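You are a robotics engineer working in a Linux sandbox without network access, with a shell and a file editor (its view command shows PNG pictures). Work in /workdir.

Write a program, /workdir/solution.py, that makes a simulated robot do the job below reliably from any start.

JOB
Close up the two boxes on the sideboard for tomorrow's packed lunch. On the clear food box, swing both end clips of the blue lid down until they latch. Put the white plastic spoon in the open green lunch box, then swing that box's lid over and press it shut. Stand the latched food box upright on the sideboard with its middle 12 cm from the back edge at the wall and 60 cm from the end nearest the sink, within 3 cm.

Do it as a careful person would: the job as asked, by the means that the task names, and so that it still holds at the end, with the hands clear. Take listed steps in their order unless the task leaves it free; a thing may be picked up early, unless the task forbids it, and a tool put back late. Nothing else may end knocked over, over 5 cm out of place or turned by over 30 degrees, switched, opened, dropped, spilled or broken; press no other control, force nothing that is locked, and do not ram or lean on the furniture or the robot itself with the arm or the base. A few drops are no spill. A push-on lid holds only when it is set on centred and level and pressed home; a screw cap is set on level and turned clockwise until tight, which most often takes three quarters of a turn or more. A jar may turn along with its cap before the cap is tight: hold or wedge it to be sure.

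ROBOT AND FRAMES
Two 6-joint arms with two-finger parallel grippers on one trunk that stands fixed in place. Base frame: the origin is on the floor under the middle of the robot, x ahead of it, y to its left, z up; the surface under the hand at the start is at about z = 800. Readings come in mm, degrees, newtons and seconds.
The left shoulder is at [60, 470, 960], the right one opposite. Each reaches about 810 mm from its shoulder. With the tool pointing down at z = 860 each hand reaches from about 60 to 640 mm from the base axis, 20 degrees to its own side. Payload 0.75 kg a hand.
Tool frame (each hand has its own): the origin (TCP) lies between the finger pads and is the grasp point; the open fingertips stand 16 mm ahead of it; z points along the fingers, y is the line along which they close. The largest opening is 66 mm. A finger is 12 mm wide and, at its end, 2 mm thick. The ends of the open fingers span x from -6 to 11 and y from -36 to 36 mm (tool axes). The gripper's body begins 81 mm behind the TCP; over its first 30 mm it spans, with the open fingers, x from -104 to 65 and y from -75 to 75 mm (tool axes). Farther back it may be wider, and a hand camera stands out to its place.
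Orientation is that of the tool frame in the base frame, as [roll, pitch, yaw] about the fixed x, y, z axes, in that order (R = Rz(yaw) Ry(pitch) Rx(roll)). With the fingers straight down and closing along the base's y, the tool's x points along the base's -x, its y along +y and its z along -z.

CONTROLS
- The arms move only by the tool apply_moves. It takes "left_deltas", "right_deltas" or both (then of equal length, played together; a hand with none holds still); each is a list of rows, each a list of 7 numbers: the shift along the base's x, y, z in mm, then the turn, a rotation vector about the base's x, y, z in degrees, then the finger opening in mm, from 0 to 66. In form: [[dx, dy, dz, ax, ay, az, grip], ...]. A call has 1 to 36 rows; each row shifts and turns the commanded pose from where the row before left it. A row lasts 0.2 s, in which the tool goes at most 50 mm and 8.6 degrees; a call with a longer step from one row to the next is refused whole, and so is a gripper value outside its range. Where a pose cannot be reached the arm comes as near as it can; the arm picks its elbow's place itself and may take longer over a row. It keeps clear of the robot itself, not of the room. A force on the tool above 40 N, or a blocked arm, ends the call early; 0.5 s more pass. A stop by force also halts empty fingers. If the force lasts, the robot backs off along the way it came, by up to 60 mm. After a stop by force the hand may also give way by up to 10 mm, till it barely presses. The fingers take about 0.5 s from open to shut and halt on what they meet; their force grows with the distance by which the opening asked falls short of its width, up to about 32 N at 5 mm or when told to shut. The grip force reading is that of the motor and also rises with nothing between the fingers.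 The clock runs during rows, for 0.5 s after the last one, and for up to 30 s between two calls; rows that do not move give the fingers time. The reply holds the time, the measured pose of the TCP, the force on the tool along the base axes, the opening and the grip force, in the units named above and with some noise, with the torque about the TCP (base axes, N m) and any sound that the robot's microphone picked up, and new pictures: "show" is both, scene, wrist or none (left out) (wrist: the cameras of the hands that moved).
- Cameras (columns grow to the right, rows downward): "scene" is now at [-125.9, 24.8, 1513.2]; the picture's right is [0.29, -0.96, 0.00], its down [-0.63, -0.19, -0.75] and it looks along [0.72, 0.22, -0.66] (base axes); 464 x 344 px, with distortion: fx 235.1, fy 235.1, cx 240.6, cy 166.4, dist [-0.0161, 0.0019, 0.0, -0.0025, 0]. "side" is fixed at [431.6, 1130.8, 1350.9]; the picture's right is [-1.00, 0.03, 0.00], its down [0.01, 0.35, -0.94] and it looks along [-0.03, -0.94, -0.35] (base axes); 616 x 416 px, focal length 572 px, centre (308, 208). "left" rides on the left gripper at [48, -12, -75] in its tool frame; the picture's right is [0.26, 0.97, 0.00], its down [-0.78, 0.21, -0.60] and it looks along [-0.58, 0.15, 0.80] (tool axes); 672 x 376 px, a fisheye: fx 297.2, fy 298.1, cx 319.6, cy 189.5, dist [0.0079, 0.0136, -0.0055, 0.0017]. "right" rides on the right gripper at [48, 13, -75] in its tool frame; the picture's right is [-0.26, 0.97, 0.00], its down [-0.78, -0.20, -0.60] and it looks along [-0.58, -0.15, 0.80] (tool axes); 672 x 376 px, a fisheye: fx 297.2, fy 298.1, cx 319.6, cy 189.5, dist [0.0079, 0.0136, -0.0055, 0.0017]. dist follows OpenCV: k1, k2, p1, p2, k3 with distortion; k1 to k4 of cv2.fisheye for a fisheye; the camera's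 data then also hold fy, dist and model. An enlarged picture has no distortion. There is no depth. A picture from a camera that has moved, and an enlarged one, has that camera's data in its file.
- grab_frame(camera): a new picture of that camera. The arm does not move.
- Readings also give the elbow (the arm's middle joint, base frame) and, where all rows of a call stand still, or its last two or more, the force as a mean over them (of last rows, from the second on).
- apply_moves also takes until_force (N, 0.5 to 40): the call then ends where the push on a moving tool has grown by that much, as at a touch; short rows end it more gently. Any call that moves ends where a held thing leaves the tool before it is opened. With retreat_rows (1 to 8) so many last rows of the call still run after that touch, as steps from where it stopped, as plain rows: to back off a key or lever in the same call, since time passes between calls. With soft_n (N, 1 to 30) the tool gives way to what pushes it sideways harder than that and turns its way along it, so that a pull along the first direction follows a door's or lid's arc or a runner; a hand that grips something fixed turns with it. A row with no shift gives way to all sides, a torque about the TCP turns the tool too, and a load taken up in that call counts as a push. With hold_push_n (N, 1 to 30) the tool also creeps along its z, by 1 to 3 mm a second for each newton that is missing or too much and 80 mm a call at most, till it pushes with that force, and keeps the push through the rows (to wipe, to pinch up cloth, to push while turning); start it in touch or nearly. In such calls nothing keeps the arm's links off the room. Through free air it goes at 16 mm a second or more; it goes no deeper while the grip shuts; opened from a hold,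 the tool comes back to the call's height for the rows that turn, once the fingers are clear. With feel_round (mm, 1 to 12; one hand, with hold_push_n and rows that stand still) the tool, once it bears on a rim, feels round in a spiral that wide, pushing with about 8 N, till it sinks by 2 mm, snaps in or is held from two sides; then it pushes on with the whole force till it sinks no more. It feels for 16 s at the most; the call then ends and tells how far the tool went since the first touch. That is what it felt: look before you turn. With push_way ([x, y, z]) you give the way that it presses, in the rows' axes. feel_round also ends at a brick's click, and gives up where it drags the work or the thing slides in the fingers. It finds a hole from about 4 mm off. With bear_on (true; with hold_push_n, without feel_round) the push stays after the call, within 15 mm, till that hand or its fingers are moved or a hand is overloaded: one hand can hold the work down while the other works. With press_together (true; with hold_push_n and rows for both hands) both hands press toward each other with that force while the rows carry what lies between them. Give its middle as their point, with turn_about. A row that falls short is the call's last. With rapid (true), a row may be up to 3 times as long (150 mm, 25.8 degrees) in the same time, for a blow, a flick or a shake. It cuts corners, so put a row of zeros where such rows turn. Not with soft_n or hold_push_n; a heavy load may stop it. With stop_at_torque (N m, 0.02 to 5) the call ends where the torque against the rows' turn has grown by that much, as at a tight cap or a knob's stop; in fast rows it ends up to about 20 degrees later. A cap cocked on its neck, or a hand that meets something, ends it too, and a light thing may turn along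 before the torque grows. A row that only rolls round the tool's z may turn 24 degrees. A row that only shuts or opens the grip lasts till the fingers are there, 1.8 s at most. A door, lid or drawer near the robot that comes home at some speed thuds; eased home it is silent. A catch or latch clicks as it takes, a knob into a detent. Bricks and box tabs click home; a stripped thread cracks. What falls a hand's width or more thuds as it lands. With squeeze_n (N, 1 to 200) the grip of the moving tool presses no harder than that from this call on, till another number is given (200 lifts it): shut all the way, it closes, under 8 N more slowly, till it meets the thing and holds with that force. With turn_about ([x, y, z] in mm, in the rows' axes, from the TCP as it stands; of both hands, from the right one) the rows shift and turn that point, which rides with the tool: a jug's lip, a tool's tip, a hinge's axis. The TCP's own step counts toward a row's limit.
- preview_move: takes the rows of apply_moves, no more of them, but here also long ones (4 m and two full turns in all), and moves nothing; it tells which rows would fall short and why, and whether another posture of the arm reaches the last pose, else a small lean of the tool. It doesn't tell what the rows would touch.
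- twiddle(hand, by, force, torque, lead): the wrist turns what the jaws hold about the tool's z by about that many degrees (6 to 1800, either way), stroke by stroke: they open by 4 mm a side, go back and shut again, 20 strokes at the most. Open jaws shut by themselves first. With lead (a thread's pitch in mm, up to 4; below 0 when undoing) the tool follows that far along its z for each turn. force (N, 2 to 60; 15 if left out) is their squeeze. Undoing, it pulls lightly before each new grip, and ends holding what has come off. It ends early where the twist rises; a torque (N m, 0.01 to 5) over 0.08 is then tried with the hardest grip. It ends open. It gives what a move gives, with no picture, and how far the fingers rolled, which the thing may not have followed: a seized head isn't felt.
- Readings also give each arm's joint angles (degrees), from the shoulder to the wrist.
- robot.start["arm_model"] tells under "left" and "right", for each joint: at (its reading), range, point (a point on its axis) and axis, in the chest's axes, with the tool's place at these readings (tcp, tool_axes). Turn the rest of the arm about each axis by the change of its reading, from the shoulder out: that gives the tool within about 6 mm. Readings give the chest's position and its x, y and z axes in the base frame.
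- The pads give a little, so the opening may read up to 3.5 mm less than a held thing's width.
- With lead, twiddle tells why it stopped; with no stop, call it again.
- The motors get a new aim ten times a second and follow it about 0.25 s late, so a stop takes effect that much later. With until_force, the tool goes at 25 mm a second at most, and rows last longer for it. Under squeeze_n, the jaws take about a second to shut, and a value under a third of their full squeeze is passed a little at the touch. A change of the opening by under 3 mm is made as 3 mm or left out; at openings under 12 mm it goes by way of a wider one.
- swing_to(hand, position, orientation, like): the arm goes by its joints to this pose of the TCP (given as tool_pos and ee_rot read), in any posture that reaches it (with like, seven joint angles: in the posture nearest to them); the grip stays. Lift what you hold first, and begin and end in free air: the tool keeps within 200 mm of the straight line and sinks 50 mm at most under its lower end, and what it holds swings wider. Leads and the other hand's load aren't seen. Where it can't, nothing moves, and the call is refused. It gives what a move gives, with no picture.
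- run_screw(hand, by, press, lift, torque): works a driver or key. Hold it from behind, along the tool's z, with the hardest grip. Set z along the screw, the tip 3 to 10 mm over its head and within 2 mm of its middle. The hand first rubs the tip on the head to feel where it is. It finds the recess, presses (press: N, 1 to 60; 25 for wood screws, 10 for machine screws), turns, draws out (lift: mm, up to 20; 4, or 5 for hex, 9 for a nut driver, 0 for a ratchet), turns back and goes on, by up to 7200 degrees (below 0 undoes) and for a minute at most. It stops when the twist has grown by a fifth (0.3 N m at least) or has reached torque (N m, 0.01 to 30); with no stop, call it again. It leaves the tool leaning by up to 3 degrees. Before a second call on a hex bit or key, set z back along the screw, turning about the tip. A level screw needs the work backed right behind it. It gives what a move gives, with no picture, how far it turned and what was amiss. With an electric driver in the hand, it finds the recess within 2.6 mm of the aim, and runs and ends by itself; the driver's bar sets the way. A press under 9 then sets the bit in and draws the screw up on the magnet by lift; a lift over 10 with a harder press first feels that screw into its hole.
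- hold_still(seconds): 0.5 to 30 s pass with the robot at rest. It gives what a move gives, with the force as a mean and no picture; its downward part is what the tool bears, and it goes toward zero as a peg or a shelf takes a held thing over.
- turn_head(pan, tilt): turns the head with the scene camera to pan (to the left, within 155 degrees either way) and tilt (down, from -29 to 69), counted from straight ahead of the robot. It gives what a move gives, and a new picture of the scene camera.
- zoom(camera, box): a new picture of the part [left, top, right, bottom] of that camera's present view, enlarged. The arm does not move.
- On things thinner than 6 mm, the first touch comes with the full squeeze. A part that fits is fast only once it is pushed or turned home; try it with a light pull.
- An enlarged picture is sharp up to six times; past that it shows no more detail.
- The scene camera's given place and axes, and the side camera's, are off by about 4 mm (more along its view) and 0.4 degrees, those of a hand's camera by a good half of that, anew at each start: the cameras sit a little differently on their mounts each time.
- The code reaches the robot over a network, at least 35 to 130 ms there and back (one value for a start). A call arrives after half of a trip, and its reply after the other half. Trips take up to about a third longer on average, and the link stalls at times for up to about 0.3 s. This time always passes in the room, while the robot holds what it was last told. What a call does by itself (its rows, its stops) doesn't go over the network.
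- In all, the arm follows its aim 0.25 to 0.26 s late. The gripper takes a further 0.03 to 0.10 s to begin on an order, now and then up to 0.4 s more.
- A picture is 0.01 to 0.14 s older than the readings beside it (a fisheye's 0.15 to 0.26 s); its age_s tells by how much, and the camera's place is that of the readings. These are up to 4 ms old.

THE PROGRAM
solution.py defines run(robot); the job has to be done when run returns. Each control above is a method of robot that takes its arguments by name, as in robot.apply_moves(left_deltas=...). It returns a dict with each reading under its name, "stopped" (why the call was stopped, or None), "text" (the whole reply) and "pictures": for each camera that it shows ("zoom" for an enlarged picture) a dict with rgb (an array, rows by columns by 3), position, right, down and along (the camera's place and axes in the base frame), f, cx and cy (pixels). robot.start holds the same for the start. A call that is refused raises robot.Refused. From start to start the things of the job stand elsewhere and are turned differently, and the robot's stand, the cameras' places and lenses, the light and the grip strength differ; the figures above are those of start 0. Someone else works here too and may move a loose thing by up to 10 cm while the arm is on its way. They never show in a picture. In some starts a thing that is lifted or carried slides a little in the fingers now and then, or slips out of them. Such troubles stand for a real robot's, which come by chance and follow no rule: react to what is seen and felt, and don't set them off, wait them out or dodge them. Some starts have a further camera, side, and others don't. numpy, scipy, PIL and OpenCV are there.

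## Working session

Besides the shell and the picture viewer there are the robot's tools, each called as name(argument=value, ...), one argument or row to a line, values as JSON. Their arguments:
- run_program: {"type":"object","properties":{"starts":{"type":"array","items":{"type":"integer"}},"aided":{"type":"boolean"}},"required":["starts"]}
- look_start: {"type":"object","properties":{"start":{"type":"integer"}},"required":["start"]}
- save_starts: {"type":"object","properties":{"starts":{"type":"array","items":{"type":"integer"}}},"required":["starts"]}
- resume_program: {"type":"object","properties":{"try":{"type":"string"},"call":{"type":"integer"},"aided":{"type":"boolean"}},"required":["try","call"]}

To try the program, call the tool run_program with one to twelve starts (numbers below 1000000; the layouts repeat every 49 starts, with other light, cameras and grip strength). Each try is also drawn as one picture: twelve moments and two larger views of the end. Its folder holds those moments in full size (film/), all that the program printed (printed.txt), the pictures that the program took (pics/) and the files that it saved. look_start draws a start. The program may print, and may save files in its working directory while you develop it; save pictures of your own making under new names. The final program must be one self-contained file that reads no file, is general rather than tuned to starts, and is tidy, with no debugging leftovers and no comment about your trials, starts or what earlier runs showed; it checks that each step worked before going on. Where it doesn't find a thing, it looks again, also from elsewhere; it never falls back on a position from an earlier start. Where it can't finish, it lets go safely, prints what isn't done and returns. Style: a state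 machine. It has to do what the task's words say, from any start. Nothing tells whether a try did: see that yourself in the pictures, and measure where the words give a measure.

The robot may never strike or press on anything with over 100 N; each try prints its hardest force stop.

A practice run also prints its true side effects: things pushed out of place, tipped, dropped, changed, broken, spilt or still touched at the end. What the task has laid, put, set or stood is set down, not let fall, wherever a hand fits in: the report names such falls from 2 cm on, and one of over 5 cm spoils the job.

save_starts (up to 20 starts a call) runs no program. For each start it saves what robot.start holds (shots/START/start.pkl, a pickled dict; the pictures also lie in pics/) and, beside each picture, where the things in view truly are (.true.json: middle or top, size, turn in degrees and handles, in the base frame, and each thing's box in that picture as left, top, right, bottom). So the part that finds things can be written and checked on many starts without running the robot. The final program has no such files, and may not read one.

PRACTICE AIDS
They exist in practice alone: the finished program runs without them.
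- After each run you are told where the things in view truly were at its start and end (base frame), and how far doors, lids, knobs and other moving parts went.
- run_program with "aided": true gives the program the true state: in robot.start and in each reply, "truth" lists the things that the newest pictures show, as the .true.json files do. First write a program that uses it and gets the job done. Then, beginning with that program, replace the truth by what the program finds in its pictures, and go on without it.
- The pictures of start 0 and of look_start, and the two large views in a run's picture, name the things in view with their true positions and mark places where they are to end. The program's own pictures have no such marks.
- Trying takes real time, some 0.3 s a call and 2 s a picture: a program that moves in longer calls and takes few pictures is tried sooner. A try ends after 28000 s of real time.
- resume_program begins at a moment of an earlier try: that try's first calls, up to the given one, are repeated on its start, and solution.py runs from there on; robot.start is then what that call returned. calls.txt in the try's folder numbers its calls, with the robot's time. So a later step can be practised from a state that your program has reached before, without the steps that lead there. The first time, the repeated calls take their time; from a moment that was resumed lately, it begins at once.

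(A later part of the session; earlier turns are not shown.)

```bash
cd /workdir; md5sum solution.py old/final_042.py; wc -l solution.py; grep -nE "open\(|pickle|\.load\(|imread|imwrite|truth|savez|\.save\(" solution.py; ls; ls -d */*042* 2>/dev/null | head -20
```

```text
cf1cfd6ddc200b10a9d463f6a46b6d2f  solution.py
cf1cfd6ddc200b10a9d463f6a46b6d2f  old/final_042.py
1584 solution.py
a.txt
aligns.py
av.py
b.txt
brief.py
build.sh
coll.py
ds.py
exp1.py
exp2.py
exp3.py
exp4.py
fit0.py
fit1.py
grip0.py
layouts.pkl
lib.py
mont.py
old
pics
replay.py
runs
shots
show.sh
solution.py
squeeze.py
src
start0
t1.py
t10.py
t11.py
t12.py
t13.py
t14.py
t15.py
t16.py
t17.py
t18.py
t19.py
t2.py
t20.py
t21.py
t22.py
t23.py
t24.py
t25.py
t26.py
t27.py
t28.py
t29.py
t3.py
t30.py
t31.py
t32.py
t33.py
t34.py
t35.py
t4.py
t40.py
t41.py
t42.py
t43.py
t44.py
t45.py
t46.py
t47.py
t48.py
t49.py
t5.py
t50.py
t6.py
t7.py
t8.py
t9.py
tab.py
tab2.py
w197.pkl
old/final_042.py
runs/039_start1042
runs/042_start5003
runs/042_start5017
runs/042_start5031
runs/042_start5045
runs/042_start5059
runs/042_start5074
runs/042_start5088
runs/042_start5102
runs/042_start5116
runs/042_start5130
runs/042_start5145
runs/042_start5159
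shots/1042
```

```bash
cd /workdir; for s in 5088 5159; do echo "== $s"; ls runs/042_start$s; cat runs/042_start$s/printed.txt; grep -niE "stop|block|force" runs/042_start$s/calls.txt | cut -c1-300 | head -20; done; head -5 runs/042_start5088/calls.txt | cut -c1-300
```

```text
== 5088
calls.txt
film
film.png
pics
printed.txt
solution.py
The job is done.
== 5159
calls.txt
film
film.png
pics
printed.txt
solution.py
Looking again: an arm was stopped on its way.
The job is done.
1 4.0 s apply_moves
2 5.2 s turn_head
3 5.3 s grab_frame
4 5.7 s zoom
5 6.4 s zoom
```

View /workdir/runs/042_start5088/film.png

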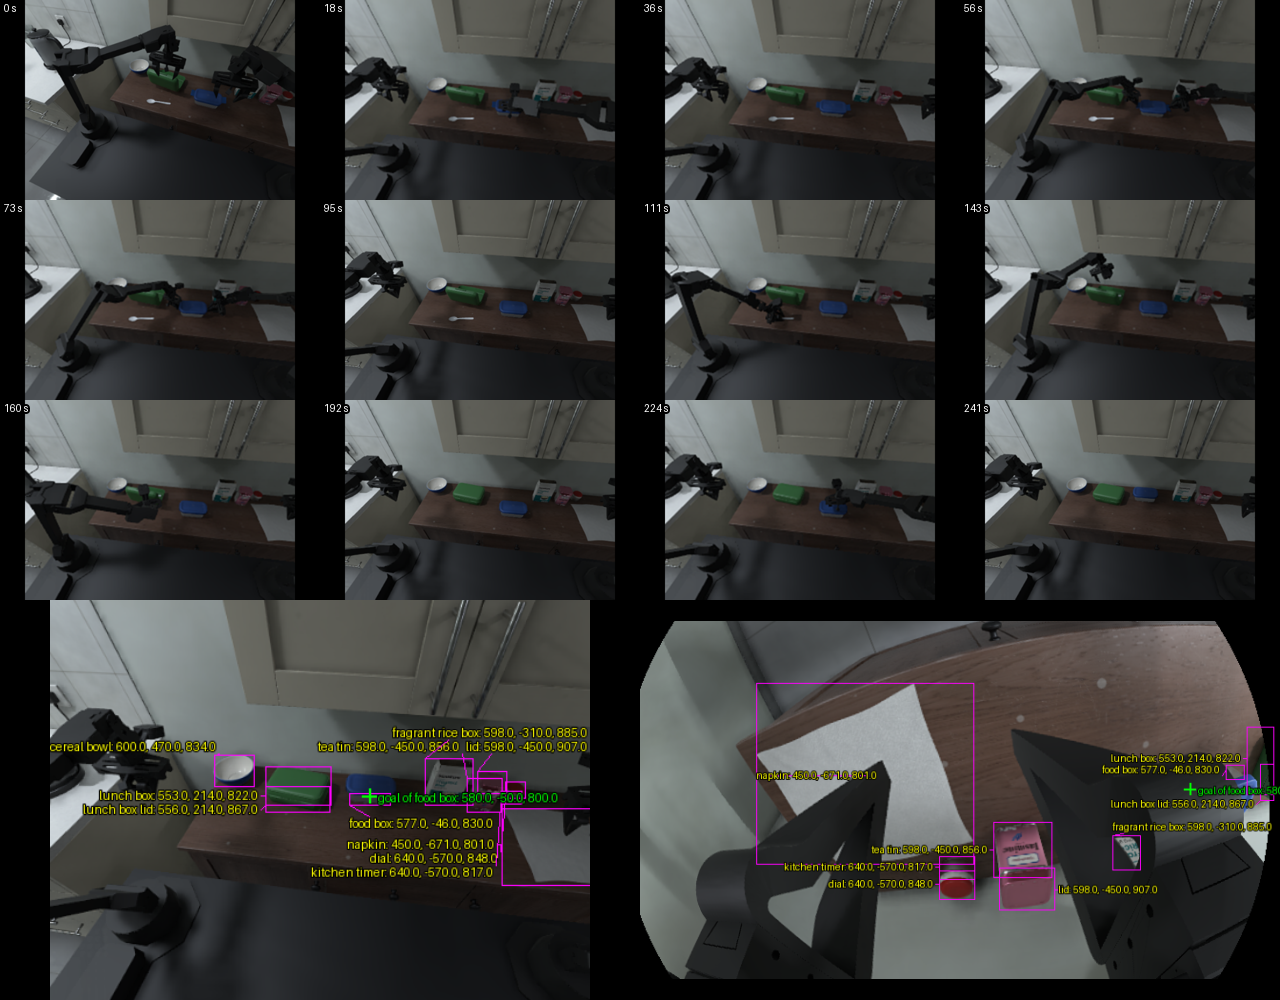

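View /workdir/runs/042_start5159/film.png

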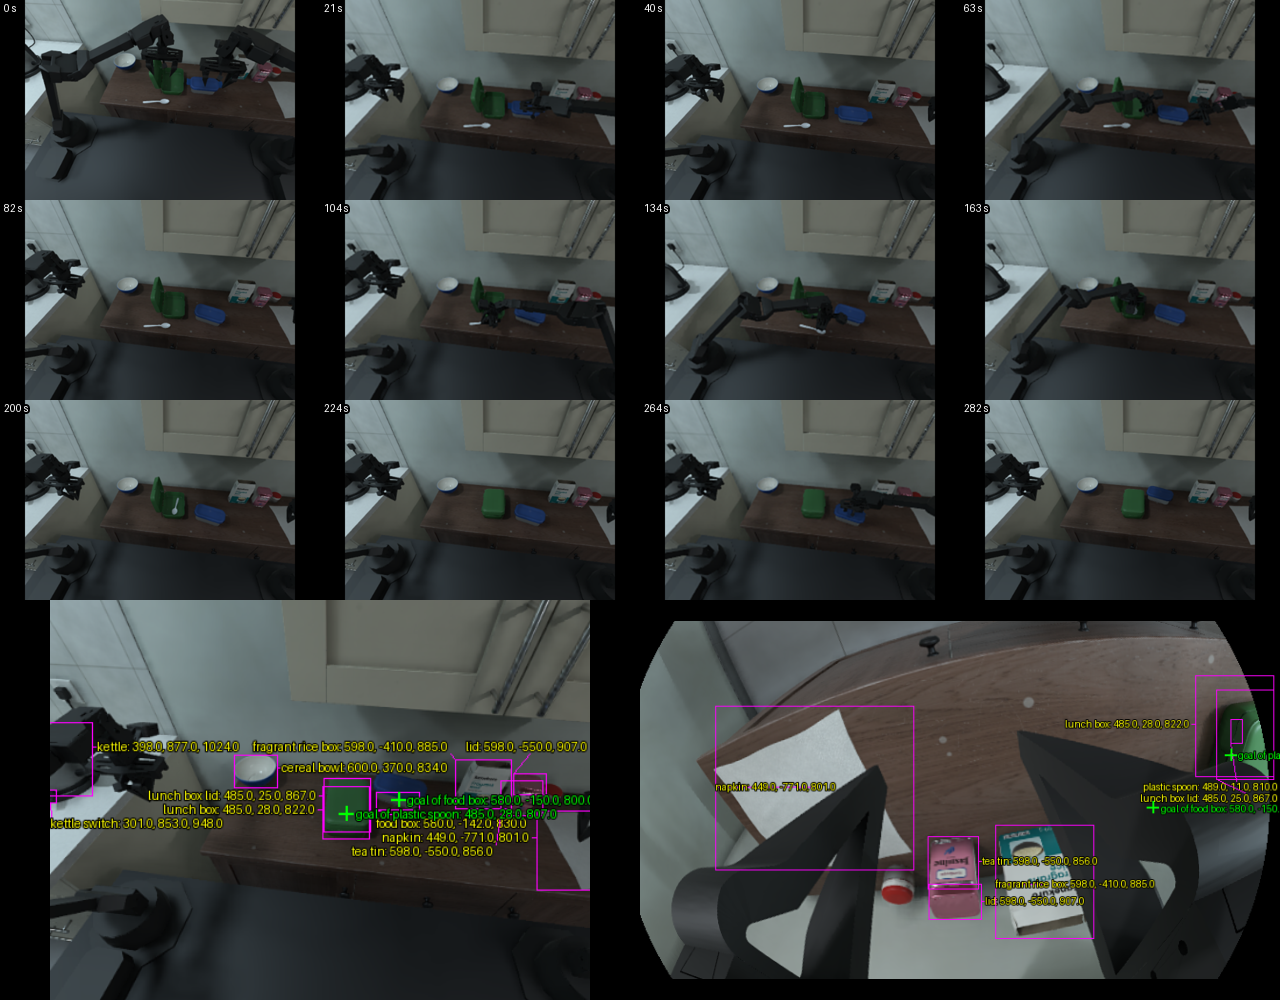

